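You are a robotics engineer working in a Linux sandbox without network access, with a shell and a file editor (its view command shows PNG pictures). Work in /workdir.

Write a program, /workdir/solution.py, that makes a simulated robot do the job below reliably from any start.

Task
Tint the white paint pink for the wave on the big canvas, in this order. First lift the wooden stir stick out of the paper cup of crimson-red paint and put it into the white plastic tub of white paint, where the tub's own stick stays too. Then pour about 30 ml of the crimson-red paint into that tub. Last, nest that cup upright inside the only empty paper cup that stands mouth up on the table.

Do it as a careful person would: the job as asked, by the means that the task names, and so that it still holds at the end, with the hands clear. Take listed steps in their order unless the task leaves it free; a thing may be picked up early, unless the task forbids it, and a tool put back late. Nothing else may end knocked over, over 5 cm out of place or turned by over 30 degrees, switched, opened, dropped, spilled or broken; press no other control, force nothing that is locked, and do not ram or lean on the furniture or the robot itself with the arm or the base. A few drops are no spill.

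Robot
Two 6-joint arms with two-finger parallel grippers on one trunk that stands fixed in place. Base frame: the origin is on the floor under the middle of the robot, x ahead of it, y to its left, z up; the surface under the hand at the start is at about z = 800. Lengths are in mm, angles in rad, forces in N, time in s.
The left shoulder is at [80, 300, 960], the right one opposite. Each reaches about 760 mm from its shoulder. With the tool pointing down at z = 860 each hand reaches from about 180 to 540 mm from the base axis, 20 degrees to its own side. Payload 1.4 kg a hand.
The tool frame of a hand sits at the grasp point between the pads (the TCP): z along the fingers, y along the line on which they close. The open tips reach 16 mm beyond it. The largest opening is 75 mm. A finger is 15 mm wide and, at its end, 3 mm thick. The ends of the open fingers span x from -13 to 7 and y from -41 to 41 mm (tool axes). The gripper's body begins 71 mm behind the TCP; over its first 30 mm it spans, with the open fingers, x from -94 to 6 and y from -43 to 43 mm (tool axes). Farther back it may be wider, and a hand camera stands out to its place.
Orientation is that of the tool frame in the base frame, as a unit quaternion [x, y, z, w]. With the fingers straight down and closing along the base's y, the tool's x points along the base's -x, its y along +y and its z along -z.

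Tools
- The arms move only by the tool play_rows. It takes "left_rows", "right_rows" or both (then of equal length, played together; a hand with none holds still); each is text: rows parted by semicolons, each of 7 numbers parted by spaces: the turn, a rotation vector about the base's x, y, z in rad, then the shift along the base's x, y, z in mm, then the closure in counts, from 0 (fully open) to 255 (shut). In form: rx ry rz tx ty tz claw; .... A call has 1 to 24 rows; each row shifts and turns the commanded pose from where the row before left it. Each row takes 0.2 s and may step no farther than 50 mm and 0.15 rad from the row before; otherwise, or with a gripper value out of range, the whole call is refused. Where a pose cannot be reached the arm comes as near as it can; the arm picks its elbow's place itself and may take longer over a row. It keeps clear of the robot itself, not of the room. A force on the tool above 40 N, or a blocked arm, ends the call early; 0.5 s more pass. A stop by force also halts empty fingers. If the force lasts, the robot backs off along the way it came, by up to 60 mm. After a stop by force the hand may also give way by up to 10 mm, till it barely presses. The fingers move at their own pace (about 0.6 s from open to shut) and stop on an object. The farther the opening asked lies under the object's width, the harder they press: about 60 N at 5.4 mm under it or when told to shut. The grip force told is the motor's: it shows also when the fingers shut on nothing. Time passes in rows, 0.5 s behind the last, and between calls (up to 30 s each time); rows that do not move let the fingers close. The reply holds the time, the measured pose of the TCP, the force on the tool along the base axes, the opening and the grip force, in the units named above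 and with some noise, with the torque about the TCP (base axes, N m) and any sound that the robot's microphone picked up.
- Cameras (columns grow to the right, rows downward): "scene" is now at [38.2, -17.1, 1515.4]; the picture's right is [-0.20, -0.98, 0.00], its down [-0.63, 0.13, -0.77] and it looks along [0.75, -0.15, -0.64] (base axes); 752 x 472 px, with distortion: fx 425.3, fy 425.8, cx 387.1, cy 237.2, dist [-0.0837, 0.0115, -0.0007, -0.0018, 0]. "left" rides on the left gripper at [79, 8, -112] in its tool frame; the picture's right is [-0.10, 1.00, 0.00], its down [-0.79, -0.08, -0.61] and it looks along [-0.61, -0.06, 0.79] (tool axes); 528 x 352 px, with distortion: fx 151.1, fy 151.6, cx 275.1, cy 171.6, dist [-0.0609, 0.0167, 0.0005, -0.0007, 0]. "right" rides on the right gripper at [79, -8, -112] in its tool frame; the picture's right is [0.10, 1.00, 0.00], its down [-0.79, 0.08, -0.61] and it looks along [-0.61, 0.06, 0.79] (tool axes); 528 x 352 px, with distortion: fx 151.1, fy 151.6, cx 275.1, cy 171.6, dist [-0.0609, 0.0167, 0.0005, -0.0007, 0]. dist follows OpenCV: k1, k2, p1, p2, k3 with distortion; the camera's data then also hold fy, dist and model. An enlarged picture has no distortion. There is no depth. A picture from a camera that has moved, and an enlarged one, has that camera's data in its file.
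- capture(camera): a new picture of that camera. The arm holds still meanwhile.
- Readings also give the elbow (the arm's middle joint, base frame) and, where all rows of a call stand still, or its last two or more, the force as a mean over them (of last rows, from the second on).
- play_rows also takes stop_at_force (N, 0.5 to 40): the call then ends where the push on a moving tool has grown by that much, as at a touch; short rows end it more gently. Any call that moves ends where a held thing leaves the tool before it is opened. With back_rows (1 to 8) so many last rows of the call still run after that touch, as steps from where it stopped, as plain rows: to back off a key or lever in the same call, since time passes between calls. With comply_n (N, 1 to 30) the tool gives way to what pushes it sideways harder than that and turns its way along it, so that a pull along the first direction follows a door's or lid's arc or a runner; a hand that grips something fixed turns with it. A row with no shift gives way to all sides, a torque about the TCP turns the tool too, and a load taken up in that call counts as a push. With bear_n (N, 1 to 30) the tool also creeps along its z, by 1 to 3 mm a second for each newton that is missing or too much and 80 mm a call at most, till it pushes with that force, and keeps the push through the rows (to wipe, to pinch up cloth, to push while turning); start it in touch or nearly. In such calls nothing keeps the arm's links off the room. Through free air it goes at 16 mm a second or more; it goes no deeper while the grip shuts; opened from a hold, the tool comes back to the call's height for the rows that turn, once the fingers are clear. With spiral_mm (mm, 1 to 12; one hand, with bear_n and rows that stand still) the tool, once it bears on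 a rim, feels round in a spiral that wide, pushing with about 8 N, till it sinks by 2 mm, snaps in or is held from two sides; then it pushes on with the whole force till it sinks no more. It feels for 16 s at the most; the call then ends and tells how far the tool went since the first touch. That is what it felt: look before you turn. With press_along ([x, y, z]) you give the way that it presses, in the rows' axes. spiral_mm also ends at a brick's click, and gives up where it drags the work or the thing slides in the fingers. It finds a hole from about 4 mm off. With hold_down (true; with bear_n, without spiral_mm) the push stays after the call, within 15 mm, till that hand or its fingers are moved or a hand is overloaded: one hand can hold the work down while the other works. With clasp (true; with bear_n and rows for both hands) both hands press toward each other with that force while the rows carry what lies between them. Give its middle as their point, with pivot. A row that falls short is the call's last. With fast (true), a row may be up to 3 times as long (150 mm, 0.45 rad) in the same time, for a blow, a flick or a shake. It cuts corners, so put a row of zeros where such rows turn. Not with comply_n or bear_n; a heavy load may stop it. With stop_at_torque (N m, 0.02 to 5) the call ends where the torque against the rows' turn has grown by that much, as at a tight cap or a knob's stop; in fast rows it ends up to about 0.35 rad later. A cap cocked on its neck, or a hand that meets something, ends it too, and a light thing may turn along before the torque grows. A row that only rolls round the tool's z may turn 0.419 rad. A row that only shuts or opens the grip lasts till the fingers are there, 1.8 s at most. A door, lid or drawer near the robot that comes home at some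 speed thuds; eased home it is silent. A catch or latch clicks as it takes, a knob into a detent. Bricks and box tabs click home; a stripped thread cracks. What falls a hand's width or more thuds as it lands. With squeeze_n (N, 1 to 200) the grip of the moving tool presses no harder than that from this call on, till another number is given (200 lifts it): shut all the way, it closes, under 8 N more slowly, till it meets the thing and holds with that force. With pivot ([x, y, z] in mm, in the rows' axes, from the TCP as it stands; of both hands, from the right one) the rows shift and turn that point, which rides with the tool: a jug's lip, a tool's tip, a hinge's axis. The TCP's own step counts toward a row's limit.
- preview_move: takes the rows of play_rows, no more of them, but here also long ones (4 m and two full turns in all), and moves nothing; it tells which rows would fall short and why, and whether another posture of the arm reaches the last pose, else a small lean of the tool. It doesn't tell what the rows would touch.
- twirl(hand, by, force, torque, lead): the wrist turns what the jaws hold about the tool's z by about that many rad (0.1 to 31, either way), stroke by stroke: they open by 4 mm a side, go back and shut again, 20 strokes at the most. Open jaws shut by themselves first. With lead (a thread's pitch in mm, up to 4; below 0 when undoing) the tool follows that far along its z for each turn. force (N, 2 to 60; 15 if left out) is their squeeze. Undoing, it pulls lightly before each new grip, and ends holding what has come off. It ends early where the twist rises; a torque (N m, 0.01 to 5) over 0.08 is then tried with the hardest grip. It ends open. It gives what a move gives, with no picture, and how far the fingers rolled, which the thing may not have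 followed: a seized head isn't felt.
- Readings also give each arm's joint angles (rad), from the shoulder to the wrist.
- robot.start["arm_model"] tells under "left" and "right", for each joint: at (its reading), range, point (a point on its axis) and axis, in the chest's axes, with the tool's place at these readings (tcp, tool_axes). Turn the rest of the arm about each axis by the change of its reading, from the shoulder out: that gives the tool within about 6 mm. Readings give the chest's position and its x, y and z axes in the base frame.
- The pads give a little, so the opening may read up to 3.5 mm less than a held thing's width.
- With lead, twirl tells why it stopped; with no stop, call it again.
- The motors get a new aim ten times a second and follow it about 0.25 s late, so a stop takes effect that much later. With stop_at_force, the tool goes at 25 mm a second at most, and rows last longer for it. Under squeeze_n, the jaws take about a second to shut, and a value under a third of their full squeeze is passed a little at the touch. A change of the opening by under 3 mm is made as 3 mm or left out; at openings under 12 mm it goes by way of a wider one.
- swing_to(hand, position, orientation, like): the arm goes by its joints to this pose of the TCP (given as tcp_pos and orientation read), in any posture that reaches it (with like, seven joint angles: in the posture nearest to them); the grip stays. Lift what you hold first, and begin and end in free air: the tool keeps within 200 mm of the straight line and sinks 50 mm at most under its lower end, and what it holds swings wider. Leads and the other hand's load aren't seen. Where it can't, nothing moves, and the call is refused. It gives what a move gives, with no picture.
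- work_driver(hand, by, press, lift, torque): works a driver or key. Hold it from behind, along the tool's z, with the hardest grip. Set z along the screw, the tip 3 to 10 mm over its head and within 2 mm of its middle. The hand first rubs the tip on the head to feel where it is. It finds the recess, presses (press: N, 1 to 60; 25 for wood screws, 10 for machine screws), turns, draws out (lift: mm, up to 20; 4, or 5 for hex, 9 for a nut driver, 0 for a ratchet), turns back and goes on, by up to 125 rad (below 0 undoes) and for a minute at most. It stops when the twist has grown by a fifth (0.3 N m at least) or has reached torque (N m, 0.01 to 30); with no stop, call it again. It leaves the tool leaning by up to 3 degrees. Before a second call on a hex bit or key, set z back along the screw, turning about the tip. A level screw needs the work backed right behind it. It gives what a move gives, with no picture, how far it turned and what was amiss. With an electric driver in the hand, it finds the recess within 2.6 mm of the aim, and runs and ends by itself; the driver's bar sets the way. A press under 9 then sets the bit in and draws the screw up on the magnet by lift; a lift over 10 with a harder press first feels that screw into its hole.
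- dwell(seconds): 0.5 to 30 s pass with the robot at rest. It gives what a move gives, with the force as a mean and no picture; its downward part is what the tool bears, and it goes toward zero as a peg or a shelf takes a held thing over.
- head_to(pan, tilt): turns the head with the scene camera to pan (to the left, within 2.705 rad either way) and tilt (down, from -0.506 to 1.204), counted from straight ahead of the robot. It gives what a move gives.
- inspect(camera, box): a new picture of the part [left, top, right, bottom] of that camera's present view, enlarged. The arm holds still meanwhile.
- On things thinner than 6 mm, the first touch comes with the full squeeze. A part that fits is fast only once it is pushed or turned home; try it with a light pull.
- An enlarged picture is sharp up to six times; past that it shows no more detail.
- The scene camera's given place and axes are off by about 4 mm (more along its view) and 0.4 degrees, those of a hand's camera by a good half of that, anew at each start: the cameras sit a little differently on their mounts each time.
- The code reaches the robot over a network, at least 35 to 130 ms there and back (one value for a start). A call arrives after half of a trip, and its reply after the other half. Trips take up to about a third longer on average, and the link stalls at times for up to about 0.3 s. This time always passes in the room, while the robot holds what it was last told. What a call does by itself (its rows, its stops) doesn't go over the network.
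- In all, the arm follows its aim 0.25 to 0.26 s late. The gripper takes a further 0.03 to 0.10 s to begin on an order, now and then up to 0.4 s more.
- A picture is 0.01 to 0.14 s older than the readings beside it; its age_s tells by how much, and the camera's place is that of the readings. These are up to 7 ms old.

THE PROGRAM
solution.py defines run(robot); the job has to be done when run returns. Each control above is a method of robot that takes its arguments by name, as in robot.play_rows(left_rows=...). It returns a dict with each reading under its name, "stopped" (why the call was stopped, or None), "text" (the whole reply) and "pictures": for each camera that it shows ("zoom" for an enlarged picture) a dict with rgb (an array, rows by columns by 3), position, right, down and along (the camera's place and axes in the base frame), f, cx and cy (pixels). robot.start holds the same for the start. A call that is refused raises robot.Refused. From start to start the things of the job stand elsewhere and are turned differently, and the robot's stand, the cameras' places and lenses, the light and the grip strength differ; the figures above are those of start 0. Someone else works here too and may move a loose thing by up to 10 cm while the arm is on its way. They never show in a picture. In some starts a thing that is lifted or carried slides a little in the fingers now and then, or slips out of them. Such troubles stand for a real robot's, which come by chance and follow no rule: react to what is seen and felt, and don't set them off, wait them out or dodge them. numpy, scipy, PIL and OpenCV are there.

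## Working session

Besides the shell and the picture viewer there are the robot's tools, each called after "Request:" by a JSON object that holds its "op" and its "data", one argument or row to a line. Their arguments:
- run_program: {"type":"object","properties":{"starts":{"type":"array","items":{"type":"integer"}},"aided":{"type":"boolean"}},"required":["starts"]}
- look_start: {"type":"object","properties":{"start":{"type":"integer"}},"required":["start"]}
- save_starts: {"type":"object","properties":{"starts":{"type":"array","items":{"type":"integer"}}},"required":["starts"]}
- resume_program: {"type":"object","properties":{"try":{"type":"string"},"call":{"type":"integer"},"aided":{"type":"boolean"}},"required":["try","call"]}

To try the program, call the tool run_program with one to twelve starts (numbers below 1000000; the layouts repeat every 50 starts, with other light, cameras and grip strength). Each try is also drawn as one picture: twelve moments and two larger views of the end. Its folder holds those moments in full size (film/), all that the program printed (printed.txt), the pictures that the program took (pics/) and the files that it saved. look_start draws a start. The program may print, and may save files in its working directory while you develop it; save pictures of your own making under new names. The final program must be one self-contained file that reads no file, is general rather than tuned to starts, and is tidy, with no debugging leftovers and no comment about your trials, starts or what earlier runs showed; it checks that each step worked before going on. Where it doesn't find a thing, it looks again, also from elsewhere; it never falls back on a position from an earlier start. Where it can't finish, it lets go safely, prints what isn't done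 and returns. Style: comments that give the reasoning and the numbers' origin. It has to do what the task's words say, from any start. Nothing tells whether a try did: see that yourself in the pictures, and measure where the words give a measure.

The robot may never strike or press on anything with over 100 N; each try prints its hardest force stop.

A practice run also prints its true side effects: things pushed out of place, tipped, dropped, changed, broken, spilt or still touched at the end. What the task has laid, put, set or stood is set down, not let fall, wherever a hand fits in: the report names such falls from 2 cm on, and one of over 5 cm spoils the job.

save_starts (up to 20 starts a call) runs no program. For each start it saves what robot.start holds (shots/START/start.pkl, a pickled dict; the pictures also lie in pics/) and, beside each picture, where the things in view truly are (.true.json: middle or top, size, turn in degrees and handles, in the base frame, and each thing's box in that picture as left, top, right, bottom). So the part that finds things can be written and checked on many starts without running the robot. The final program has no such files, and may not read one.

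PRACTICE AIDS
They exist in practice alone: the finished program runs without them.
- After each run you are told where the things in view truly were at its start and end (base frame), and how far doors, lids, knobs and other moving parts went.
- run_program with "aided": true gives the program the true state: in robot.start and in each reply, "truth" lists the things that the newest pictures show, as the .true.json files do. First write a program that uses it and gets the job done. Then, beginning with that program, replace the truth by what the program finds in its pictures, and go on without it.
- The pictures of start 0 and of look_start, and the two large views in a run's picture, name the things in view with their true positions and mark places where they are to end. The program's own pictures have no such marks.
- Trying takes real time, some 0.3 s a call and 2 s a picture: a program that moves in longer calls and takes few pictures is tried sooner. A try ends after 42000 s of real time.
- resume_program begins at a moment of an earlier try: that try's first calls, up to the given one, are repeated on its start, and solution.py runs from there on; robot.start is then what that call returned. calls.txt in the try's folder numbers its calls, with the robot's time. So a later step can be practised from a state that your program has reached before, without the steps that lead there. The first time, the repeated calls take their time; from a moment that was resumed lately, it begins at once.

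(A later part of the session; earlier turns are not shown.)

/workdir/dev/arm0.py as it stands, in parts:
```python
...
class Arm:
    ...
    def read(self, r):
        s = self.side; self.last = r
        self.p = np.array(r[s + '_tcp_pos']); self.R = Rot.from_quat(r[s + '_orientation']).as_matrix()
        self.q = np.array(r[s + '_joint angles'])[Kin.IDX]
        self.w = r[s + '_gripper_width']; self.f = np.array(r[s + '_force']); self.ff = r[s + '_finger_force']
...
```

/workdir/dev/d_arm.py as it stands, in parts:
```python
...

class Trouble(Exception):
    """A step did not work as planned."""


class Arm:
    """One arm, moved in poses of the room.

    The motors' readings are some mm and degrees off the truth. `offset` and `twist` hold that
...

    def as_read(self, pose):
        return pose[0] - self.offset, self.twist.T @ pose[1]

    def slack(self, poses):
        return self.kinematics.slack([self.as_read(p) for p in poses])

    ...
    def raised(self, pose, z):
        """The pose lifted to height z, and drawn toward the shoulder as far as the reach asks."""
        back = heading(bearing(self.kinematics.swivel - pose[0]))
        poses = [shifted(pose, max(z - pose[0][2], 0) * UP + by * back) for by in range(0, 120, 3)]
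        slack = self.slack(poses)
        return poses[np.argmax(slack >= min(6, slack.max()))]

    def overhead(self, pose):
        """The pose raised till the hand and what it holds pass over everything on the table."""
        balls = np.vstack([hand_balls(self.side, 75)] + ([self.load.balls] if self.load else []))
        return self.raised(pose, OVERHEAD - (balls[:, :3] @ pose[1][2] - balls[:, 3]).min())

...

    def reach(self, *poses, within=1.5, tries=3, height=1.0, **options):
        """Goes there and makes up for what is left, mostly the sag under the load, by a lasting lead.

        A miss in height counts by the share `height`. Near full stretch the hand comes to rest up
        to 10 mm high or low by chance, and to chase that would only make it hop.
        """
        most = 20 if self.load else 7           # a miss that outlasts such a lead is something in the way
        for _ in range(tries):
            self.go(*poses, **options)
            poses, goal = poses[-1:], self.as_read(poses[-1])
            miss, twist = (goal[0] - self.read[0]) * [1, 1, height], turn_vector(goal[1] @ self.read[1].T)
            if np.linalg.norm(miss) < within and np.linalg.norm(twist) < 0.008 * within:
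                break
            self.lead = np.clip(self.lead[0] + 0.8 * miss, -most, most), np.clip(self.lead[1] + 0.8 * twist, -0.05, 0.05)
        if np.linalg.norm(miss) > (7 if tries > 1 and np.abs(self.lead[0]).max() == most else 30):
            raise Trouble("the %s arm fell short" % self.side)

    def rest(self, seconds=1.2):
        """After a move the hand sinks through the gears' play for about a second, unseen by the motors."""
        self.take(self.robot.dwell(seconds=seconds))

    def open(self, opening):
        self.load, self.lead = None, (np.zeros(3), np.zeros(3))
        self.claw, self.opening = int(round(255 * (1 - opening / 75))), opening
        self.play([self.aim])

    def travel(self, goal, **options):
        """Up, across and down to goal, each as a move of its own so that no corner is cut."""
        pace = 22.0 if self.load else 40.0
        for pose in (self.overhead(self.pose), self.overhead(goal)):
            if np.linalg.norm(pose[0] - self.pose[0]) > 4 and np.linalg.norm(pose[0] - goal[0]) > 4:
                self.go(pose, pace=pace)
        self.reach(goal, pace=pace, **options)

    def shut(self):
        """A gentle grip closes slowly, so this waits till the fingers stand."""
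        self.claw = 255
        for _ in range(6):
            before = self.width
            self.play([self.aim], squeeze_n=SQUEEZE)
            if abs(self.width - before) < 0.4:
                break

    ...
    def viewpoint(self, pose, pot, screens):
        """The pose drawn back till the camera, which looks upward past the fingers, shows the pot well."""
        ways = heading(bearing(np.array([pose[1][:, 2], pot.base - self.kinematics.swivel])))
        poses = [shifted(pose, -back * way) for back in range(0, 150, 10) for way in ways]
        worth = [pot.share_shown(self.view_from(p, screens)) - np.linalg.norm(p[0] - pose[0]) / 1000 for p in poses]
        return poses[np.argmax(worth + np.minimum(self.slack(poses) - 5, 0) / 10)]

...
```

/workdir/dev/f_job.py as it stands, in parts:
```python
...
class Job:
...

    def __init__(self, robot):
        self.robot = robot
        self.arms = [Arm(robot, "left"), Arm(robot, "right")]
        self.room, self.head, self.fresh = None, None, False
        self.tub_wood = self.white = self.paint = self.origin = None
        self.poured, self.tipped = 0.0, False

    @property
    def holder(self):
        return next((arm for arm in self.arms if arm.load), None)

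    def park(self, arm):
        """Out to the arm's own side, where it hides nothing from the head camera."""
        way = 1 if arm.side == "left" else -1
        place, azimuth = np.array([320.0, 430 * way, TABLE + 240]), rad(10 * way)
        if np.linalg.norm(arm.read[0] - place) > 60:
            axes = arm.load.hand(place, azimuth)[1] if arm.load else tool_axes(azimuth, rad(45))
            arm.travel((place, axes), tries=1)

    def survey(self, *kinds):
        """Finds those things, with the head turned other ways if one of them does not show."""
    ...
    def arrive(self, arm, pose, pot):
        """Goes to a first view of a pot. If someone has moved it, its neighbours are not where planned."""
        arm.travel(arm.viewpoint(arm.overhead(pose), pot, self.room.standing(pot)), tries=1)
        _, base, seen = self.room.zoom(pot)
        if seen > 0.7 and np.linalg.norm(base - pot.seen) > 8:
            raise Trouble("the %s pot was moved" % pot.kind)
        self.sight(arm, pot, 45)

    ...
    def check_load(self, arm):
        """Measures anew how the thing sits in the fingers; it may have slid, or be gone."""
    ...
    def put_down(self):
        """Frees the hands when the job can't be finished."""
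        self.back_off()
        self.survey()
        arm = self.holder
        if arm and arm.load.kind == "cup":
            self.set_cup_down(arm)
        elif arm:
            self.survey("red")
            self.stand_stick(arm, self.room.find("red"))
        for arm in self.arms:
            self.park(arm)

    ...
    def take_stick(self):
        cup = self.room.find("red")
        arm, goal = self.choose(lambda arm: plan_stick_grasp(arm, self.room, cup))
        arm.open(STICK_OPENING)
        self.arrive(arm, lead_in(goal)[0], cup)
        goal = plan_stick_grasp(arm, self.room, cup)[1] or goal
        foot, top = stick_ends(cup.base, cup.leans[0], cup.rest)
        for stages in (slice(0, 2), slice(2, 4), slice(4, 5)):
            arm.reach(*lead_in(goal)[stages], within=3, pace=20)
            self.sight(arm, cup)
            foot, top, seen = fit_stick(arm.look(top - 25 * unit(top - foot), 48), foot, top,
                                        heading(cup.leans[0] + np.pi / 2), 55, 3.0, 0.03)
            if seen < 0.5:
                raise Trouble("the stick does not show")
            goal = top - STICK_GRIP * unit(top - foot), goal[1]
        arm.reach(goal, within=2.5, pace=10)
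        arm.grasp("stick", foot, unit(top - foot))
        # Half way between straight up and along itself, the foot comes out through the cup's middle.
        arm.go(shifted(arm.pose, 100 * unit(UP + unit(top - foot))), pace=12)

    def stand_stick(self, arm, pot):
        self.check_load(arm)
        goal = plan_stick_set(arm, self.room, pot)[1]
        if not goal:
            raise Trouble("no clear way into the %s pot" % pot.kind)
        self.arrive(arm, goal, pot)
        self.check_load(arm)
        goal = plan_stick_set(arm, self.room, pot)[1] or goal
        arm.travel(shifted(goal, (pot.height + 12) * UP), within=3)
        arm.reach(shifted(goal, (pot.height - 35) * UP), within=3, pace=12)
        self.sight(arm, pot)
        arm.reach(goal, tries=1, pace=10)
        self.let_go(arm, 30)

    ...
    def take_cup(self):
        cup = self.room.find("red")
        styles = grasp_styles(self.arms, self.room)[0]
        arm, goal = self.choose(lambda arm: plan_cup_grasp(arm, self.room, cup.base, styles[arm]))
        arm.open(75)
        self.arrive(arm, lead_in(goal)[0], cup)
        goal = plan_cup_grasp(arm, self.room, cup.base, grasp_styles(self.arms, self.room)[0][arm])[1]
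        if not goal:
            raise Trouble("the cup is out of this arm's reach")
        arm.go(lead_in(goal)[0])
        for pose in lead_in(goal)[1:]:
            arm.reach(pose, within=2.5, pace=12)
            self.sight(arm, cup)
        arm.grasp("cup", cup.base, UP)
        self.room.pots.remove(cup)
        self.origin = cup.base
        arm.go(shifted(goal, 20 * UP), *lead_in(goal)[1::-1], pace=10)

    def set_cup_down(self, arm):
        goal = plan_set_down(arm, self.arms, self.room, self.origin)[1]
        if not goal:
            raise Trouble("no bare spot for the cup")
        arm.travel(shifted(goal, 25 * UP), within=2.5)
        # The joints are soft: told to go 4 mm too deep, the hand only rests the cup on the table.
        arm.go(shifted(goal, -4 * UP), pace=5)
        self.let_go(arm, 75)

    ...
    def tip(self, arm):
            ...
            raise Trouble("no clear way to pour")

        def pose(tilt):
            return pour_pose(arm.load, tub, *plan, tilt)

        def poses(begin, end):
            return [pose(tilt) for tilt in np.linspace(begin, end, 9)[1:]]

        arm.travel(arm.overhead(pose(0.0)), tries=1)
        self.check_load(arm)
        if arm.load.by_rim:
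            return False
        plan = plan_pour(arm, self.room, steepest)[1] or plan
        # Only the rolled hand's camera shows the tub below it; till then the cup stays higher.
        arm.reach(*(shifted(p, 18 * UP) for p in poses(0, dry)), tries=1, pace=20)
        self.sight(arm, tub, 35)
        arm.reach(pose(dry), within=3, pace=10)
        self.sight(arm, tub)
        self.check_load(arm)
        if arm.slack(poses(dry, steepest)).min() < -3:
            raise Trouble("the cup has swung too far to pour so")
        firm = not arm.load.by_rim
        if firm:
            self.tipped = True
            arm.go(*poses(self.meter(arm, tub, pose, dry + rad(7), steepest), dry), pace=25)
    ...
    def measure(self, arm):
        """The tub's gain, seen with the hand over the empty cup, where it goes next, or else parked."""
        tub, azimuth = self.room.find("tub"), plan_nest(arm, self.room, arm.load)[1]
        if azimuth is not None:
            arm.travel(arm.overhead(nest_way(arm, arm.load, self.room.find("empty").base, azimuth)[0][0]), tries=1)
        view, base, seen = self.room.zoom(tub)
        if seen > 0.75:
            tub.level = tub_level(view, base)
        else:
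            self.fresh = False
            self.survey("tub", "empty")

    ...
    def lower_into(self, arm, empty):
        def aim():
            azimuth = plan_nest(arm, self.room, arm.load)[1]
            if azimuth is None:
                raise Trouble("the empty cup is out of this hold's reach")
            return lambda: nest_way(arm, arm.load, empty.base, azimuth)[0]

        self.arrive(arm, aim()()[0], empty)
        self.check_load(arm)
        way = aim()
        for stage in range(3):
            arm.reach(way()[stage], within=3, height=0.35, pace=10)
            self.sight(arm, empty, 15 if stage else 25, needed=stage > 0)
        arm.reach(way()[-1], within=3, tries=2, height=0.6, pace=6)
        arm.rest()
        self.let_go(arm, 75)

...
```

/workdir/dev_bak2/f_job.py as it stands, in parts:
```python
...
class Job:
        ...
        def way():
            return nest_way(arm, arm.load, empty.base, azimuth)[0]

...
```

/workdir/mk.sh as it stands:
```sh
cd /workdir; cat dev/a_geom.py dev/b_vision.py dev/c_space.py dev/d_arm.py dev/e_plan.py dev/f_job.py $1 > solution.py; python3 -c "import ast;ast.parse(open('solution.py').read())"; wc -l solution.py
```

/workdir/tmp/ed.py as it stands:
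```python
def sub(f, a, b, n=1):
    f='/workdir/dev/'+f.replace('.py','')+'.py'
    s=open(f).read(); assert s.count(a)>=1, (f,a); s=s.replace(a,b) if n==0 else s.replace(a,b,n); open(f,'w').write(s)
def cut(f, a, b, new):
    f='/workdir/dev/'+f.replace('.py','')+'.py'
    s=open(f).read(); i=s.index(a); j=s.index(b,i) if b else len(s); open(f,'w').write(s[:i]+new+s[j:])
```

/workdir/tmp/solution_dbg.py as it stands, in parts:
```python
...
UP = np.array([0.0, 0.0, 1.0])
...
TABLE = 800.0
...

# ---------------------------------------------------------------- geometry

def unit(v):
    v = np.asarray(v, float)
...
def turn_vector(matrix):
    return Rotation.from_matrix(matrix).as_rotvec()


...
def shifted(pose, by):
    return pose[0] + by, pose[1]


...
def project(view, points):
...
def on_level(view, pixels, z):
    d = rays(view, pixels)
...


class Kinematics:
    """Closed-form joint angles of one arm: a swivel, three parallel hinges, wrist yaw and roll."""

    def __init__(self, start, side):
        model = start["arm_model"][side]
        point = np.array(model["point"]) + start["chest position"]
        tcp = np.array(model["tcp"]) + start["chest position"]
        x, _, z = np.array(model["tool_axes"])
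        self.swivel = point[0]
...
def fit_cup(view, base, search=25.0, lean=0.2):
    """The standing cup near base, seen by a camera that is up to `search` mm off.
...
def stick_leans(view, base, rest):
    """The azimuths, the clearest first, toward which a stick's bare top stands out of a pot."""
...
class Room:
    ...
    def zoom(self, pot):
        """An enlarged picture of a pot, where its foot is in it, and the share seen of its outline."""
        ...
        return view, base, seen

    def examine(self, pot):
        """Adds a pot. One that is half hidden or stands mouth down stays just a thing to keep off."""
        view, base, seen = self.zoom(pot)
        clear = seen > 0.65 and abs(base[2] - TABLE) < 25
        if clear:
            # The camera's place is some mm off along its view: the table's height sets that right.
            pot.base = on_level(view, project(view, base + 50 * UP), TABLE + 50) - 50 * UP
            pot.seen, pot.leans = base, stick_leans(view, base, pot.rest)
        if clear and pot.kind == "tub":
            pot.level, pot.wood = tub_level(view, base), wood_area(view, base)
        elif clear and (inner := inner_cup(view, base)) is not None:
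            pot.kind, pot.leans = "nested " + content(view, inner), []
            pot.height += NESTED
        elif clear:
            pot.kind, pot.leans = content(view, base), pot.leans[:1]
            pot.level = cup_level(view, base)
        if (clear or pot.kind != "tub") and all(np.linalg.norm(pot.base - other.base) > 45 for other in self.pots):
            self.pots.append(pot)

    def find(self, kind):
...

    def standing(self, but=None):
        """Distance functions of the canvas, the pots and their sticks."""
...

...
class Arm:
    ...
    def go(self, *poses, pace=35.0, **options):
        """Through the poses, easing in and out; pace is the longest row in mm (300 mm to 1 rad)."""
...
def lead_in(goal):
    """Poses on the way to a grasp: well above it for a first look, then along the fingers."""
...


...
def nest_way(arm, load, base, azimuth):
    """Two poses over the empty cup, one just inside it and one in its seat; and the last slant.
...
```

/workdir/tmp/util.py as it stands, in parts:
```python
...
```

```bash
cd /workdir && cat dev/b_vision.py
```

```text
# ---------------------------------------------------------------- seeing

LEAST_SHOWN = 0.3       # of an outline; a cup's rim alone is a third of it


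def channel(view, name):
    """A colour measure of the picture, made once. Ratios don't depend on the light's strength."""
    if "planes" not in view:
        rgb = cv2.GaussianBlur(view["rgb"].astype(np.float32), (0, 0), 0.8)
        # Table, walls and cups are grey or white: what tint they show is the camera's cast.
        pixels = rgb[::4, ::4].reshape(-1, 3)
        grey = pixels[(np.ptp(pixels, axis=1) < 0.3 * pixels.max(1)) & (pixels.max(1) > 50)]
        cast = np.median(grey / grey.mean(1, keepdims=True), 0) if len(grey) > 200 else 1
        view["planes"] = (rgb / cast).transpose(2, 0, 1)
    if name not in view:
        r, g, b = view["planes"]
        total = r + g + b + 30
        view[name] = {"teal": lambda: (g + b - 2 * r) / total,
                      "red": lambda: 2 * (r - np.maximum(g, b)) / total,
                      "violet": lambda: (b - g) / total,
                      "pink": lambda: (r - g) / total,
                      "wood": lambda: (np.minimum(r, 1.35 * g) + np.minimum(g, r) - 2 * b) / total,
                      "colour": lambda: np.ptp(view["planes"], axis=0) / total,
                      "red light": lambda: np.log(r + 10),
                      "green light": lambda: np.log(g + 10),
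                      "light": lambda: np.log(total)}[name]()
    return view[name]


def sample(image, pixels):
    pixels = np.asarray(pixels)
    return map_coordinates(image, [pixels[..., 1], pixels[..., 0]], order=1, cval=np.nan)


def shows(view, points):
    """Which points lie in the picture, and behind none of the things that the view lists as screens."""
    pixels = project(view, points)
    shown = ((pixels >= 3) & (pixels < np.array(view["rgb"].shape[1::-1]) - 3)).all(-1)
    lines = view["position"] + np.linspace(0.1, 0.95, 25)[:, None, None] * (points - view["position"])
    for distance in view.get("screens", ()):
        shown &= distance(lines).min(0) > 0
    return shown


def ring(base, axis, radius, height, angles, toward):
    """Points on a round thing; angle 0 faces the point `toward`."""
    e1 = unit((toward - base) - axis * np.dot(toward - base, axis))
    radius, height, angles = (a[..., None] for a in np.broadcast_arrays(radius, height, angles))
    return base + height * axis + radius * (np.cos(angles) * e1 + np.sin(angles) * np.cross(axis, e1))


def side_angle(base, axis, r0, flare, eye):
    """Where a cone's outline lies, counted round it from the side that faces the eye."""
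    height = np.dot(eye - base, axis)
    away = np.linalg.norm(eye - base - height * axis)
    return np.arccos(np.clip((r0 + flare * height) / away, -0.95, 0.95))


def cup_radius(height):
    return CUP_R0 + CUP_FLARE * np.asarray(height)


def tub_radius(height):
    return TUB_R0 + TUB_FLARE * np.asarray(height)


def fit_edges(view, outline, guess, sigma, reaches):
    """Draws a model onto the picture's edges.

    outline(params) gives curves as (points, direction across the curve, channel, kind, least
    strength); kind is "fall" (the channel drops along that direction), "step" (it changes either
    way) or a bright ridge's half width in mm. Each pass looks `reach` mm to both sides of each
    curve and solves for the params, which sigma ties loosely to the guess. Returns them and the
    share of the model's points in view that lie on an edge; that is 0 if too few are in view.
    """
    guess, sigma = np.asarray(guess, float), np.asarray(sigma, float)
    params = guess.copy()
    for reach in reaches:
        curves = outline(params)
        found, normals, strong, scales = [], [], [], []
        for points, across, name, kind, least in curves:
            pixels = project(view, points)
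            scale = view["f"] / max(np.mean((points - view["position"]) @ view["along"]), 20.0)
            n = unit(np.gradient(pixels, axis=0)[:, ::-1] * [1, -1] + 1e-9)
            n *= np.sign(((project(view, points + across) - pixels) * n).sum(1, keepdims=True) + 1e-9)
            offsets = np.linspace(-1, 1, 61) * max(reach * scale, 1.5)

            def at(more):
                return sample(channel(view, name), pixels[:, None] + (offsets + more)[:, None] * n[:, None])

            if kind not in ("fall", "step"):
                half = max(kind * scale, 1.5)
                response = at(0) + 0.5 * (at(half / 3) + at(-half / 3)) - at(half) - at(-half)
                response = response / 2
            else:
                half = max(0.7 * scale, 1.2)
                response = at(-half) - at(half)
                response = np.abs(response) if kind == "step" else response
            response = np.nan_to_num(response)
            best = (response * (1 - 0.3 * np.linspace(-1, 1, 61) ** 2)).argmax(1)
            found.append(pixels + offsets[best][:, None] * n)
            normals.append(n)
            strong.append((response[np.arange(len(best)), best] > least) & shows(view, points))
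            scales.append(np.full(len(best), scale))
        found, normals, strong, scales = (np.concatenate(a) for a in (found, normals, strong, scales))

        def misses(q):
            pixels = project(view, np.concatenate([c[0] for c in outline(q)]))
            return ((pixels - found) * normals).sum(1) / scales

        slope = np.stack([(misses(params + d) - misses(params)) / d.sum()
                          for d in np.diag(np.minimum(sigma, 1.0) * 0.01)], 1)
        noise = np.maximum(reach / 6, 0.4 / scales)
        miss, step = misses(params), np.zeros(len(params))
        for widen in (6, 4, 2.5, 1.5, 1, 1):
            weight = strong / (1 + ((miss + slope @ step) / (noise * widen)) ** 2) ** 2 / noise ** 2
            step = np.linalg.solve(slope.T @ (slope * weight[:, None]) + np.diag(sigma ** -2.0),
                                   (guess - params) / sigma ** 2 - slope.T @ (weight * miss))
        params = params + step
    hits = strong & (np.abs(misses(params)) < np.maximum(0.7, 1.0 / scales))
    shown = shows(view, np.concatenate([c[0] for c in outline(params)]))
    return params, hits[shown].mean() if shown.mean() > LEAST_SHOWN else 0.0


def fit_round(view, outline, base, axis, place, lean, reaches):
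    """Fits a round thing's foot and axis, known to `place` mm and `lean` rad; also gives the share seen."""
    e1 = unit(np.cross(axis, view["position"] - base))
    e2, middle = np.cross(axis, e1), base + 40 * axis

    def pose(q):
        tilted = unit(axis + q[3] * e1 + q[4] * e2)
        return middle + q[:3] - 40 * tilted, tilted

    q, seen = fit_edges(view, lambda q: outline(view["position"], *pose(q)), np.zeros(5),
                        np.r_[np.broadcast_to(place, 3), lean, lean], reaches)
    return (*pose(q), seen)


def best_place(view, score, base, search):
    """The foot within `search` mm of base for which score(feet) is highest, the nearer the better."""
    look = unit(base + 40 * UP - view["position"])
    side = unit(np.cross(look, UP))
    steps = np.linspace(-search, search, 25)
    grid = np.stack(np.meshgrid(steps, steps, steps[::6] * 0.7), -1).reshape(-1, 3)
    feet = base + grid @ np.array([side, np.cross(look, side), look])
    scores = score(feet) - 0.1 * ((grid / search) ** 2).mean(1)
    return feet[scores.argmax()], scores.max()


def cup_outline(eye, base, axis):
    low, high = CUP_BAND
    side = side_angle(base, axis, CUP_R0, CUP_FLARE, eye)
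    arc, heights = np.linspace(-0.9, 0.9, 36) * side, np.linspace(low + 2, high - 2, 20)
    curves = [(ring(base, axis, cup_radius(h), h, arc, eye), way * axis, "teal", "fall", 0.07)
              for h, way in ((high, 1), (low, -1))]
    for angle in (side, -side):
        points = ring(base, axis, cup_radius(heights), heights, angle, eye)
        curves.append((points, unit(points - base - heights[:, None] * axis), "teal", "fall", 0.07))
    return curves


def cup_rim(eye, base, axis):
    points = ring(base, axis, *CUP_BEAD, np.linspace(0, 2 * np.pi, 60, endpoint=False), eye)
    return points, unit(points - base - CUP_BEAD[1] * axis), "light", 1.7, 0.03


def band_score(view, feet, axis=UP):
    """For each place of a cup's foot: how well a teal band between two white ones shows there."""
    middle, eye = feet.mean(0), view["position"]
    side = side_angle(middle, axis, CUP_R0, CUP_FLARE, eye)
    angles = np.linspace(-0.8, 0.8, 7) * side

    def teal(radius, heights, angles):
        offsets = ring(middle, axis, radius, heights, angles, eye).reshape(-1, 3) - middle
        values = sample(channel(view, "teal"), project(view, feet[:, None] + offsets))
        return np.clip((np.nan_to_num(values, nan=0.17) - 0.1) / 0.14, 0, 1).mean(1)

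    inner, outer = np.array([[20.0], [38.0], [56.0]]), np.array([[5.0], [11.0], [65.0], [70.0]])
    beside = teal(cup_radius(inner) + 5, inner, np.array([side, -side]))
    return teal(cup_radius(inner), inner, angles) - teal(cup_radius(outer), outer, angles) - 0.4 * beside


def standing_cup_outline(eye, base, axis):
    """Seen edge on, the rim shows no ridge and is left out."""
    from_above = bool(unit(eye - base - CUP_H * axis) @ axis > 0.12)
    return lambda *pose: cup_outline(*pose) + [cup_rim(*pose)] * from_above


def misplaced(eye, seen, seen_axis, base):
    """How far a camera is from where it is thought to be, if it sees so what stands upright at base."""
    return base + turn_onto(seen_axis, UP) @ (eye - seen) - eye


def fit_cup(view, base, search=25.0, lean=0.2):
    """The standing cup near base, seen by a camera that is up to `search` mm off.

    Where its band is partly hidden, a wide search runs to a neighbour's, so narrower ones are tried too.
    """
    eye = view["position"]
    guesses = [best_place(view, lambda feet: band_score(view, feet), base, part * search)[0] for part in (1.4, 0.7)]
    fits = [fit_round(view, standing_cup_outline(eye, base, UP), guess, UP, 30.0, lean, (8, 6, 4, 3, 2, 1.5, 1.5))
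            for guess in guesses + [base]]
    return max(((foot, axis, seen * (np.linalg.norm(misplaced(eye, foot, axis, base)) < search + 15))
                for foot, axis, seen in fits), key=lambda fit: fit[2])


def fit_held_cup(view, base, axis, closing, width):
    """The cup between the fingers, which flatten it to their width along the line of closing."""
    def outline(eye, base, axis):
        arc = np.linspace(-0.85, 0.85, 30) * side_angle(base, axis, CUP_R0, CUP_FLARE, eye)
        foot = ring(base, axis, CUP_R0, 0.0, arc, eye), -axis, "light", "step", 0.05
        y = unit(closing - axis * (closing @ axis))
        return [(points - np.outer((points - base) @ y, y) * max(1 - width / CUP_WIDTH, 0), *rest)
                for points, *rest in cup_outline(eye, base, axis) + [foot]]

    base = best_place(view, lambda feet: band_score(view, feet, axis), base, 15.0)[0]
    return fit_round(view, outline, base, axis, 15.0, 0.3, (10, 8, 6, 4, 3, 2, 1.5, 1.5))


def tub_outline(eye, base, axis):
    rim = ring(base, axis, *TUB_BEAD, np.linspace(0, 2 * np.pi, 80, endpoint=False), eye)
    side, heights = side_angle(base, axis, TUB_R0, TUB_FLARE, eye), np.linspace(10, 68, 20)
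    foot = ring(base, axis, tub_radius(1.0), 2.0, np.linspace(-0.85, 0.85, 30) * side, eye)
    curves = [(rim, unit(rim - base - TUB_BEAD[1] * axis), "light", 3.2, 0.03), (foot, -axis, "light", "fall", 0.04)]
    for angle in (side, -side):
        points = ring(base, axis, tub_radius(heights), heights, angle, eye)
        curves.append((points, unit(points - base - heights[:, None] * axis), "light", "fall", 0.04))
    return curves


def tub_score(view, feet):
    """For each place of the tub's foot: how well its bright rim and body show there."""
    middle, scores = feet.mean(0), []
    for points, across, _, kind, _ in tub_outline(view["position"], middle, UP):
        def light(by):
            return sample(channel(view, "light"), project(view, feet[:, None] + (points + by * across - middle)[::2]))

        contrast = light(-4) - light(4) if kind == "fall" else light(0) - np.maximum(light(-6), light(6))
        scores.append(np.clip(np.nan_to_num(contrast) / 0.15, -0.3, 1).mean(1))
    return np.average(scores, 0, weights=[3, 1, 1, 1])


def fit_tub(view, base, search=25.0, lean=0.2):
    base = best_place(view, lambda feet: tub_score(view, feet), base, search)[0]
    return fit_round(view, tub_outline, base, UP, 30.0, lean, (8, 6, 4, 3, 2, 1.5, 1.5))


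def far_wall(view, name, base, radius, heights, spread):
    """A channel's values (height, angle) on the inside of the wall that faces the camera."""
    heights, angles = np.asarray(heights, float)[:, None], np.pi + np.linspace(-spread, spread, 61)
    points = ring(base, UP, radius(heights) - 0.5, heights, angles, view["position"])
    return sample(channel(view, name), project(view, points))


def cup_level(view, base):
    """The height at which the red paint meets the far wall: the sharpest rise of green.

    The stain above it fades slowly, and the median along the wall passes over glints and sticks.
    """
    heights = np.arange(20, 72, 0.1)
    green = np.nanmedian(far_wall(view, "green light", base, cup_radius, heights, 0.55), 1)
    return heights[(gaussian_filter1d(green, 4, order=1) - gaussian_filter1d(green, 25, order=1)).argmax()]


def tub_level(view, base):
    """The paint's height in the tub: where pink ends or, while it is white, the dark crease at its edge."""
    heights = np.arange(50, 80, 0.1)
    pink, light = (np.nanmedian(far_wall(view, name, base, tub_radius, heights, 0.9), 1) for name in ("pink", "light"))
    if pink[:50].mean() - pink[-50:].mean() > 0.015:
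        return heights[gaussian_filter1d(pink, 8, order=1).argmin()]
    return heights[gaussian_filter1d(light, 12, order=2).argmax()]


def crease(view, base, near):
    """The height of that crease, near an earlier one, or None. In red light the tint doesn't shift it."""
    heights = near + np.arange(-5, 6, 0.1)
    red = np.nanmedian(far_wall(view, "red light", base, tub_radius, heights, 0.6), 1)
    darkness = gaussian_filter1d(red, 12, order=2)[30:-30]
    return heights[30 + darkness.argmax()] if darkness.max() > 3e-4 else None       # it measures 5 to 9e-4


def content(view, base):
    """What a standing cup holds: "red", "empty" or "other", from its far wall as deep as the near rim lets it show."""
    def wall(name, heights):
        return np.nanmedian(far_wall(view, name, base, cup_radius, heights, 0.35))

    sight = view["position"] - base - CUP_H * UP
    deep = max(CUP_H + 5 - 2 * CUP_BEAD[0] * 0.9 * sight[2] / np.hypot(*sight[:2]), 29) + np.array([0, 3, 6])
    if max(wall("red", [height]) for height in range(20, 36, 3)) > 0.45:
        return "red"
    clean = wall("colour", deep) < 0.08 and wall("light", deep) > wall("light", [66, 69, 72]) - 0.6
    return "empty" if clean else "other"


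def inner_cup(view, base):
    """The foot of a second cup that is seated upright in the one at base, or None."""
    inner, axis, seen = fit_round(view, lambda *pose: [cup_rim(*pose), cup_outline(*pose)[0]],
                                  base + NESTED * UP, UP, 3.0, 0.05, (6, 4, 3, 2, 1.5))
    seated = np.linalg.norm(inner - base - NESTED * UP) < 8 and axis @ UP > np.cos(rad(8))
    return inner if seen > 0.7 and seated else None


def stick_ends(base, lean, rest):
    """Foot and top of a stick that rests across a pot, leaning toward the azimuth `lean`."""
    out, height, slope, _ = rest
    foot = base + out * heading(lean) + height * UP
    return foot, foot + STICK_L * (heading(lean) * np.cos(slope) + UP * np.sin(slope))


def stick_leans(view, base, rest):
    """The azimuths, the clearest first, toward which a stick's bare top stands out of a pot."""
    leans = rad(np.arange(0, 360, 2.0))
    foot, top = stick_ends(base, leans, rest)
    along = unit(top - foot)
    aside = unit(np.cross(along, top - view["position"]))

    def wood(down, by):
        points = top[:, None] - np.multiply.outer(down, along).transpose(1, 0, 2) + by * aside[:, None]
        return np.nan_to_num(sample(channel(view, "wood"), project(view, points)))

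    # Both halves of the bare part have to show, or it is a stick that stands behind the pot.
    down = np.linspace(4, rest[3], 12)
    near = np.max([wood(down, by) for by in (-1.5, 0, 1.5)], 0)
    score = (near - np.maximum(wood(down, -12), wood(down, 12)).clip(0)).reshape(-1, 2, 6).mean(2).min(1)
    score = gaussian_filter1d(score - 0.5 * wood(np.array([-6.0, -10.0]), 0).clip(0).mean(1), 2, mode="wrap")
    peaks = np.flatnonzero((score == maximum_filter1d(score, 17, mode="wrap")) & (score > 0.07))
    return list(leans[peaks[np.argsort(-score[peaks])]])


def wood_area(view, base):
    """The square mm of bare wood that show over the tub's mouth."""
    steps = np.arange(-80, 81.0)
    grid = np.stack(np.meshgrid(steps, steps, [TUB_H]), -1).reshape(-1, 3)
    wood = sample(channel(view, "wood"), project(view, base + grid[np.hypot(grid[:, 0], grid[:, 1]) < 80]))
    return np.sum(np.nan_to_num(wood) > 0.15)


def fit_stick(view, foot, top, edge, bare, place, lean):
    """A stick seen from its face; `bare` mm of it show from the top down, and its red foot if all.

    Returns its foot, its top and the share of its outline that was seen.
    """
    along = unit(top - foot)
    face = np.cross(along, edge)

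    def ends(q):
        up = unit(along + q[3] * edge + q[4] * face)
        return top + q[:3] - STICK_L * up, top + q[:3]

    def outline(q):
        low, high = ends(q)
        up, arc = unit(high - low), np.linspace(-1.0, 1.0, 12)[:, None]
        parts = [(high, up, np.linspace(8, min(bare, 85), 24), "wood")]
        parts += [(low, -up, np.linspace(8, 32, 12), "red")] * (bare >= STICK_L)
        curves = []
        for end, out, lengths, name in parts:
            curves += [(end - lengths[:, None] * out + way * STICK_W / 2 * edge, way * edge, name, "fall", 0.05)
                       for way in (1, -1)]
            round_end = end + 5.5 * (np.cos(arc) - 1) * out + STICK_W / 2 * np.sin(arc) * edge
            curves.append((round_end, out, name, "fall", 0.05))
        return curves

    q, seen = fit_edges(view, outline, np.zeros(5), np.r_[np.full(3, place), lean, lean], (14, 10, 7, 5, 3, 2, 1.5))
    return (*ends(q), seen)


def finger_shift(view, hand):
    """How far the open fingers appear from their place, in tool axes, and the share seen of them."""
    t = np.linspace(0, 1, 20)[:, None]

    def outline(q):
        return [(hand[0] + (q + (a + t * np.subtract(b, a)) * [1, way, 1]) @ hand[1].T,
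                 way * inward * hand[1][:, 1], "light", "fall", 0.2)
                for a, b, inward in FINGER_EDGES for way in (1, -1)]

    return fit_edges(view, outline, np.zeros(3), [2, 2, 2], (5, 4, 3, 2, 1.5))


def top_view(view, name, z):
    """A channel of the picture laid flat on the level z, as a map of the table."""
    return sample(channel(view, name), project(view, MAP + z * UP))


def cup_guesses(view):
    """Feet of possible cups: each teal patch of the picture, tried as a cup's band."""
    count, _, stats, middles = cv2.connectedComponentsWithStats((channel(view, "teal") > 0.17).astype(np.uint8))
    found = []
    for (_, _, wide, high, area), middle in zip(stats[1:], middles[1:]):
        if area < 25 or max(wide, high) > 90:
            continue
        near = on_level(view, middle, TABLE + 38)
        foot = near + 24 * heading(bearing(near - view["position"])) - 38 * UP
        if 200 < foot[0] < 1100 and abs(foot[1]) < 700:
            steps = np.arange(-36, 37, 4.0)
            feet = foot + np.stack(np.meshgrid(steps, steps, [0.0]), -1).reshape(-1, 3)
            scores = band_score(view, feet)
            found.append((scores.max(), feet[scores.argmax()]))
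    guesses = []
    for score, foot in sorted(found, key=lambda f: -f[0]):
        if score > 0.35 and all(np.linalg.norm(foot - other) > 50 for other in guesses):
            guesses.append(foot)
    return guesses


def tub_guess(view):
    """The foot under the best bright ring of the tub's size at the height of its rim."""
    light = np.nan_to_num(top_view(view, "light", TABLE + TUB_BEAD[1])).astype(np.float32)
    score = 0
    for way in heading(np.linspace(0, 2 * np.pi, 32, endpoint=False)):
        inner, rim, outer = (cv2.warpAffine(light, np.array([[1, 0, -way[1] * r], [0, 1, -way[0] * r]]), light.shape[::-1])
                             for r in (TUB_BEAD[0] + np.array([-6.5, 0, 6.5])) / MAP_STEP)
        score = score + np.clip(rim - np.maximum(inner, outer), -0.05, 0.12)
    return MAP.reshape(-1, 3)[score.argmax()] + TABLE * UP


def find_canvas(view):
    """Middle and azimuth of the rectangle with the best edges round the most violet on a pale ground."""
    light = cv2.GaussianBlur(top_view(view, "light", CANVAS_TOP).astype(np.float32), (0, 0), 1.5)
    edges = np.clip(np.nan_to_num(np.hypot(*np.gradient(light))) / 0.03, 0, 1)[::2, ::2]
    violet = np.nan_to_num(top_view(view, "violet", CANVAS_TOP)) > 0.08
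    dark = np.nan_to_num(light - np.nanpercentile(light, 90)) < -0.75
    face = np.where(violet, 2, -1 * dark).astype(np.float32)[::2, ::2]
    offsets, best = MAP[:262:2, :262:2] - MAP[130, 130], []
    for azimuth in rad(np.arange(-90, 90, 2)):
        aside = to_rectangle(offsets, 0, azimuth, CANVAS_SIZE)
        score = sum(cv2.filter2D(image, -1, mask / mask.sum(), borderType=cv2.BORDER_CONSTANT)
                    for image, mask in ((edges, np.abs(aside) < 6), (face, aside < 0)))
        best.append((score.max(), MAP[::2, ::2].reshape(-1, 3)[score.argmax()], azimuth))
    return max(best, key=lambda b: b[0])[1:]


def clutter_map(view, near):
    """For each cell of the map, the way in mm to the nearest one that is not bare table top.

    Tools, hoses and the floor are less than half as bright as the top round the point `near`.
    """
    light = top_view(view, "light", (TABLE + CLUTTER_TOP) / 2 - 6)
    table = np.nanpercentile(light[np.linalg.norm((MAP - near)[..., :2], axis=-1) < 200], 60)
    bare = np.nan_to_num(light - table, nan=-1) > -0.75
    return cv2.distanceTransform(bare.astype(np.uint8), cv2.DIST_L2, 5) * MAP_STEP


def enlarge(robot, camera, view, point, radius):
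    """A new, enlarged picture of the ball round a point; view tells where that camera is."""
    look = unit(point - view["position"])
    rim = project(view, ring(point, look, radius, 0.0, np.linspace(0, 2 * np.pi, 12), point + view["down"]))
    size = np.array(view["rgb"].shape[1::-1])
    low, high = np.clip(rim.min(0), 0, size - 24), np.clip(rim.max(0), 24, size)
    box = [int(v) for v in (*np.minimum(low, high - 24), *np.maximum(high, low + 24))]
    return dict(robot.inspect(camera=camera, box=box)["pictures"]["zoom"])
```

```bash
cd /workdir && cat tmp/v.py | head -30; ls runs/039_start53/pics | head -40 | tr '\n' ' '; python3 tmp/v.py 039:53 2 0.8 c61-61 && cp tmp/m.png tmp/m1.png; sed -n 50,62p runs/039_start53/calls.txt
```

```text
from util import *
import os
if os.path.exists('tmp/m.png'): os.remove('tmp/m.png')
def rd(a):
    r,s=(a.split(':')+['*'])[:2]; return glob.glob('runs/%03d_start%s'%(int(r),s))[0]
run=rd(sys.argv[1]); cols=int(sys.argv[2]); sc=float(sys.argv[3]); ims=[]; names=[]
args=sys.argv[4:]
if args and args[0][0]=='c':   # pictures taken by calls a-b
    a,b=map(int,args[0][1:].split('-')); calls=[l.split() for l in open(run+'/calls.txt')]
    pc=[int(c[0]) for c in calls if c[-1] in('inspect','capture')]; fs=[f for f in sorted(glob.glob(run+'/pics/*.png')) if '/000_' not in f]
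    items=[(f,'c%d'%c) for c,f in zip(pc,fs) if a<=c<=b]
else:
    items=[]
    for n in args:
        if '/' in n: r,n=n.split('/'); run=rd(r)
        items.append((glob.glob(f'{run}/pics/{int(n):03d}_*.png')[0],n))
for f,n in items:
    im=cv2.imread(f)
    if im.shape[1]==528: im=im[::-1,::-1].copy()
    im=(255*(im/255.)**0.8).astype('uint8')
    ims.append(cv2.resize(im,(int(528*sc),int(528*sc*im.shape[0]/im.shape[1])),interpolation=cv2.INTER_AREA if sc<=1 else cv2.INTER_CUBIC)); names.append(n+' '+f.split('/')[-1][:3])
mont(ims,'tmp/m.png',cols,1,names)
000_left.json 000_left.png 000_right.json 000_right.png 000_scene.json 000_scene.png 003_zoom.json 003_zoom.png 007_zoom.json 007_zoom.png 009_scene.json 009_scene.png 010_zoom.json 010_zoom.png 011_zoom.json 011_zoom.png 012_zoom.json 012_zoom.png 013_zoom.json 013_zoom.png 014_zoom.json 014_zoom.png 015_zoom.json 015_zoom.png 019_zoom.json 019_zoom.png 022_zoom.json 022_zoom.png 026_zoom.json 026_zoom.png 027_zoom.json 027_zoom.png 030_zoom.json 030_zoom.png 031_zoom.json 031_zoom.png 035_zoom.json 035_zoom.png 036_zoom.json 036_zoom.png 50 64.4 s play_rows
51 69.0 s play_rows
52 69.1 s capture
53 69.3 s inspect
54 69.7 s inspect
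55 70.2 s inspect
56 70.6 s inspect
57 71.0 s inspect
58 71.6 s inspect
59 75.5 s play_rows
60 80.3 s play_rows
61 80.4 s inspect
62 81.5 s play_rows
```

View /workdir/tmp/m.png

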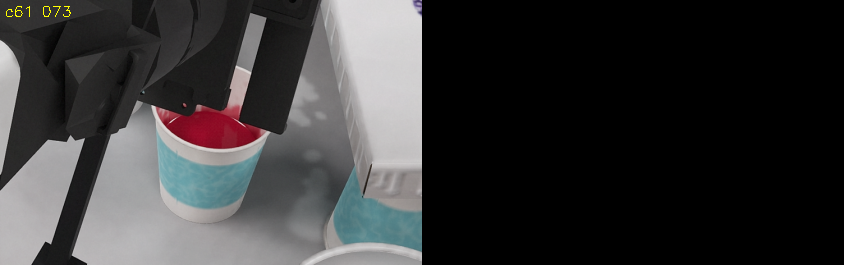

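```bash
cd /workdir && cat tmp/util.py | head -30; sh mk.sh dev/z_dbg.py; cat > tmp/t1.py <<'EOF'
import sys; sys.path.insert(0,'tmp')
import json, numpy as np, cv2
src=''.join(open('dev/%s.py'%n).read() for n in 'a_geom b_vision c_space'.split()); exec(src)
def load(p):
    v=json.load(open(p+'.json')); v={k:(np.array(x) if isinstance(x,list) else x) for k,x in v.items()}; v['rgb']=cv2.imread(p+'.png')[:,:,::-1]; return v
v=load('runs/039_start53/pics/073_zoom')
b,_,s=fit_cup(v,np.array([631.,-121,800]),lean=1e-4); print(b,s,on_level(v, project(v, b + 50 * UP), TABLE + 50))
import glob
for n in range(64,72):
  for f in glob.glob('runs/039_start53/pics/%03d_zoom.png'%n):
    v=load(f[:-4]); b,_,s=fit_cup(v,np.array([631.,-121,800]),lean=1e-4); print(n,b,s,on_level(v, project(v, b + 50 * UP), TABLE + 50))
EOF
python3 tmp/t1.py
```

```text
import json,cv2,numpy as np,sys,glob,pickle
sys.path.insert(0,'/workdir/tmp'); sys.path.insert(0,'/workdir/dev')
from mont import mont
def load(f):
    f=f[:-4] if f.endswith('.png') else f
    c=json.load(open(f+'.json'))
    c={k:(np.array(v) if isinstance(v,list) else v) for k,v in c.items()}
    c['rgb']=cv2.imread(f+'.png')[:,:,::-1].copy(); return c
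def bgr(c,g=1.0): return (255*(c['rgb'][:,:,::-1]/255.)**g).astype('uint8').copy()
def dots(im,uv,col=(0,255,0),s=1,r=1):
    for u,v in np.reshape(uv,(-1,2)):
        if np.isfinite(u) and abs(u)<1e4 and abs(v)<1e4: cv2.circle(im,(int(round(((u+.5)*s-.5)*16)),int(round(((v+.5)*s-.5)*16))),int(r*16),col,-1,cv2.LINE_AA,4)
1634 solution.py
[ 631.24911239 -120.55031188  800.21566613] 0.7965116279069767 [ 631.43873007 -120.57703957  850.        ]
64 [ 640.89182863 -122.60193554  788.90444213] 0.945054945054945 [ 630.83639499 -120.55527852  850.        ]
65 [ 631. -121.  800.] 0.0 [ 630.99406096 -120.98721026  850.        ]
66 [ 637.37842287 -121.89234994  792.48998399] 0.9767441860465116 [ 630.57351078 -120.50354346  850.        ]
67 [ 631. -121.  800.] 0.0 [ 630.99406096 -120.98721026  850.        ]
68 [ 631. -121.  800.] 0.0 [ 630.99406096 -120.98721026  850.        ]
69 [ 629.54968575 -120.27314033  802.23538935] 1.0 [ 631.57091159 -120.67047295  850.        ]
```

```bash
cd /workdir/tmp && python3 - <<'EOF'
from ed import *
sub('c_space', '''            # The camera's place is some mm off along its view: the table's height sets that right.
            pot.base = on_level(view, project(view, base + 50 * UP), TABLE + 50) - 50 * UP
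            pot.seen, pot.leans = base, stick_leans(view, base, pot.rest)
''', '''            pot.base, pot.leans = on_table(view, base), stick_leans(view, base, pot.rest)
''')
sub('c_space', '''    def examine(self, pot):''', '''    def confirm(self, pot):
        """Raises a Trouble if the pot shows elsewhere now. A hand may hide it, so not to see it is none."""
        view, base, seen = self.zoom(pot)
        if seen > 0.7 and np.linalg.norm(on_table(view, base) - pot.base) > 8:
            raise Trouble("the %s pot was moved" % pot.kind)

    def examine(self, pot):''')
sub('a_geom', '''class Kinematics:''', '''def on_table(view, foot):
    """A pot's fitted foot is some mm off along the view; the table's height sets that right."""
    return on_level(view, project(view, foot + 50 * UP), TABLE + 50) - 50 * UP


class Kinematics:''')
sub('d_arm', '''class Trouble(Exception):
    """A step did not work as planned."""


''', '')
sub('a_geom', '''

# ---------------------------------------------------------------- geometry''', '''

class Trouble(Exception):
    """A step did not work as planned."""


# ---------------------------------------------------------------- geometry''')
sub('d_arm', 'slack >= min(6, slack.max())', 'slack >= min(13, slack.max())')
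cut('d_arm', '    def reach(self', '    def rest(self', '''    def make_up(self, goal, height=1.0):
        """Makes up for a miss, mostly the sag under the load, by a lasting lead; gives the miss in mm.

        A miss in height counts by the share `height`. Near full stretch the hand comes to rest up
        to 10 mm high or low by chance, and to chase that would only make it hop.
        """
        goal, most = self.as_read(goal), self.most_lead
        miss, twist = (goal[0] - self.read[0]) * [1, 1, height], turn_vector(goal[1] @ self.read[1].T)
        self.lead = (self.lead[0] + 0.8 * miss).clip(-most, most), (self.lead[1] + 0.8 * twist).clip(-0.05, 0.05)
        return np.linalg.norm(miss)

    def reach(self, *poses, within=3.0, tries=3, height=1.0, pace=12.0):
        """Goes through the poses, and to the last one again till it is there within so many mm (125 to 1 rad)."""
        for _ in range(tries):
            self.go(*poses, pace=pace)
            poses = poses[-1:]
            off = (poses[0][0] - self.pose[0]) * [1, 1, height], 125 * turn_vector(poses[0][1] @ self.pose[1].T)
            if np.linalg.norm(off, axis=1).max() < within:
                return
            miss = self.make_up(poses[0], height)
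        if miss > (7 if tries > 1 and np.abs(self.lead[0]).max() == self.most_lead else 30):
            raise Trouble("the %s arm fell short" % self.side)

''')
sub('d_arm', '''    def as_read(self, pose):''', '''    @property
    def most_lead(self):
        """A miss that outlasts such a lead is no sag, but something in the way."""
        return 20 if self.load else 7

    def as_read(self, pose):''')
cut('d_arm', '    def travel(self', '    def shut(self', '''    def travel(self, goal):
        """Up, then across to over the goal, as moves of their own so that no corner is cut."""
        pace, above, goal = 22.0 if self.load else 40.0, self.overhead(self.pose), self.overhead(goal)
        if np.linalg.norm(above[0] - self.pose[0]) > 4:
            self.go(above, pace=pace)
        self.go(goal, pace=pace)
        # Nothing is in the way up here: a wide miss means that a stop has shifted the robot's own aim.
        if self.make_up(goal) > self.most_lead + 5:
            self.command, self.lead = self.read, (np.zeros(3), np.zeros(3))

''')
sub('d_arm', '''        """The pose drawn back till the camera, which looks upward past the fingers, shows the pot well."""
''', '''        """Overhead, the pose drawn back till the camera, which looks upward past the fingers, shows the pot well."""
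        pose = self.overhead(pose)
''')
sub('f_job', 'arm.travel((place, axes), tries=1)', 'arm.travel((place, axes))')
sub('f_job', '''        arm.travel(arm.viewpoint(arm.overhead(pose), pot, self.room.standing(pot)), tries=1)
        _, base, seen = self.room.zoom(pot)
        if seen > 0.7 and np.linalg.norm(base - pot.seen) > 8:
            raise Trouble("the %s pot was moved" % pot.kind)
''', '''        arm.travel(arm.viewpoint(pose, pot, self.room.standing(pot)))
        self.room.confirm(pot)
''')
sub('f_job', 'arm.reach(*lead_in(goal)[stages], within=3, pace=20)', 'arm.reach(*lead_in(goal)[stages], pace=20)')
sub('f_job', '''        arm.travel(shifted(goal, (pot.height + 12) * UP), within=3)
        arm.reach(shifted(goal, (pot.height - 35) * UP), within=3, pace=12)
''', '''        arm.travel(shifted(goal, (pot.height + 12) * UP))
        arm.reach(shifted(goal, (pot.height + 12) * UP), pace=20)
        arm.reach(shifted(goal, (pot.height - 35) * UP))
''')
sub('f_job', 'arm.reach(pose, within=2.5, pace=12)', 'arm.reach(pose, within=2.5)')
sub('f_job', '''        arm.travel(shifted(goal, 25 * UP), within=2.5)
''', '''        arm.travel(goal)
        arm.reach(shifted(goal, 25 * UP), within=2.5, pace=20)
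''')
sub('f_job', '''        arm.travel(arm.overhead(pose(0.0)), tries=1)
''', '''        arm.travel(pose(0.0))
        self.room.confirm(tub)
''')
sub('f_job', 'arm.reach(pose(dry), within=3, pace=10)', 'arm.reach(pose(dry), pace=10)')
sub('f_job', '''            arm.travel(arm.overhead(nest_way(arm, arm.load, self.room.find("empty").base, azimuth)[0][0]), tries=1)
''', '''            empty = self.room.find("empty")
            arm.travel(arm.viewpoint(nest_way(arm, arm.load, empty.base, azimuth)[0][0], empty, self.room.standing(empty)))
''')
sub('f_job', 'arm.reach(way()[stage], within=3, height=0.35, pace=10)', 'arm.reach(way()[stage], height=0.35, pace=10)')
sub('f_job', 'arm.reach(way()[-1], within=3, tries=2, height=0.6, pace=6)', 'arm.reach(way()[-1], tries=2, height=0.6, pace=6)')
sub('f_job', '''        if arm and arm.load.kind == "cup":
            self.set_cup_down(arm)''', '''        if arm and arm.load.kind == "cup":
            self.check_load(arm)
            self.set_cup_down(arm)''')
EOF
cd ..; grep -n "reach(\|travel(" dev/f_job.py; grep -v NOTE runs/039_start170/log.txt | cut -c1-330 | grep -B9 -A12 "TROUBLE"
```

```text
30:            arm.travel((place, axes))
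64:        arm.travel(arm.viewpoint(pose, pot, self.room.standing(pot)))
152:            arm.reach(*lead_in(goal)[stages], pace=20)
159:        arm.reach(goal, within=2.5, pace=10)
172:        arm.travel(shifted(goal, (pot.height + 12) * UP))
173:        arm.reach(shifted(goal, (pot.height + 12) * UP), pace=20)
174:        arm.reach(shifted(goal, (pot.height - 35) * UP))
176:        arm.reach(goal, tries=1, pace=10)
203:            arm.reach(pose, within=2.5)
214:        arm.travel(goal)
215:        arm.reach(shifted(goal, 25 * UP), within=2.5, pace=20)
251:        arm.travel(pose(0.0))
258:        arm.reach(*(shifted(p, 18 * UP) for p in poses(0, dry)), tries=1, pace=20)
260:        arm.reach(pose(dry), pace=10)
308:            arm.travel(arm.viewpoint(nest_way(arm, arm.load, empty.base, azimuth)[0][0], empty, self.room.standing(empty)))
341:            arm.reach(way()[stage], height=0.35, pace=10)
343:        arm.reach(way()[-1], tries=2, height=0.6, pace=6)
 38    TRUTH magenta stir stick [705.0, -48.0, 972.0] 148.0 54 [911.0, 1033.0]
 39    weak fit_stick 0.55
 39    weak fit_stick 0.62
 39    weak fit_stick 0.45
 39    weak fit_stick 0.52
 39    weak fit_stick 0.55
 39    weak fit_stick 0.55
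 39    weak fit_stick 0.56
 39   load stick [ 64.1   2.8 103.1] [ -0.6 -65. ] w 14.7
 39 TROUBLE 39 no clear way into the tub pot
 40 shut l 14.7 [ 681.1  -32.3 1007.6] az-32 p19
 42    TRUTH magenta stir stick [707.0, -48.0, 1009.0] 148.0 53 [948.0, 1070.0]
 43    TRUTH magenta stir stick [508.0, 193.0, 1012.0] 141.0 79 [938.0, 1086.0]
 44    TRUTH magenta stir stick [308.0, 422.0, 1027.0] 26.0 103 [953.0, 1100.0]
 45    TRUTH magenta stir stick [307.0, 425.0, 1000.0] 25.0 103 [927.0, 1074.0]
 45 reach l [ 320.  430. 1040.] az10 p65 miss [-0.1  1.   1.9] tw [ 0.2 -0.1 -0.3] lead [-0.  -2.1  2.7] slack 71
 51 survey [('other', [839.0, -20.0], [184.0], 28.7, 0), ('red', [752.0, -78.0], [], 37.6, 0), ('empty', [779.0, 103.0], [], 20.8, 0), ('other', [967.0, -42.0], [166.0], 41.3, 0), ('tub', [567.0, -140.0], [110.0], 64.8, 205)]
 52    weak fit_stick 0.74
 52    weak fit_stick 0.59
 52    weak fit_stick 0.73
 52    weak fit_stick 0.73
 52    weak fit_stick 0.47
```

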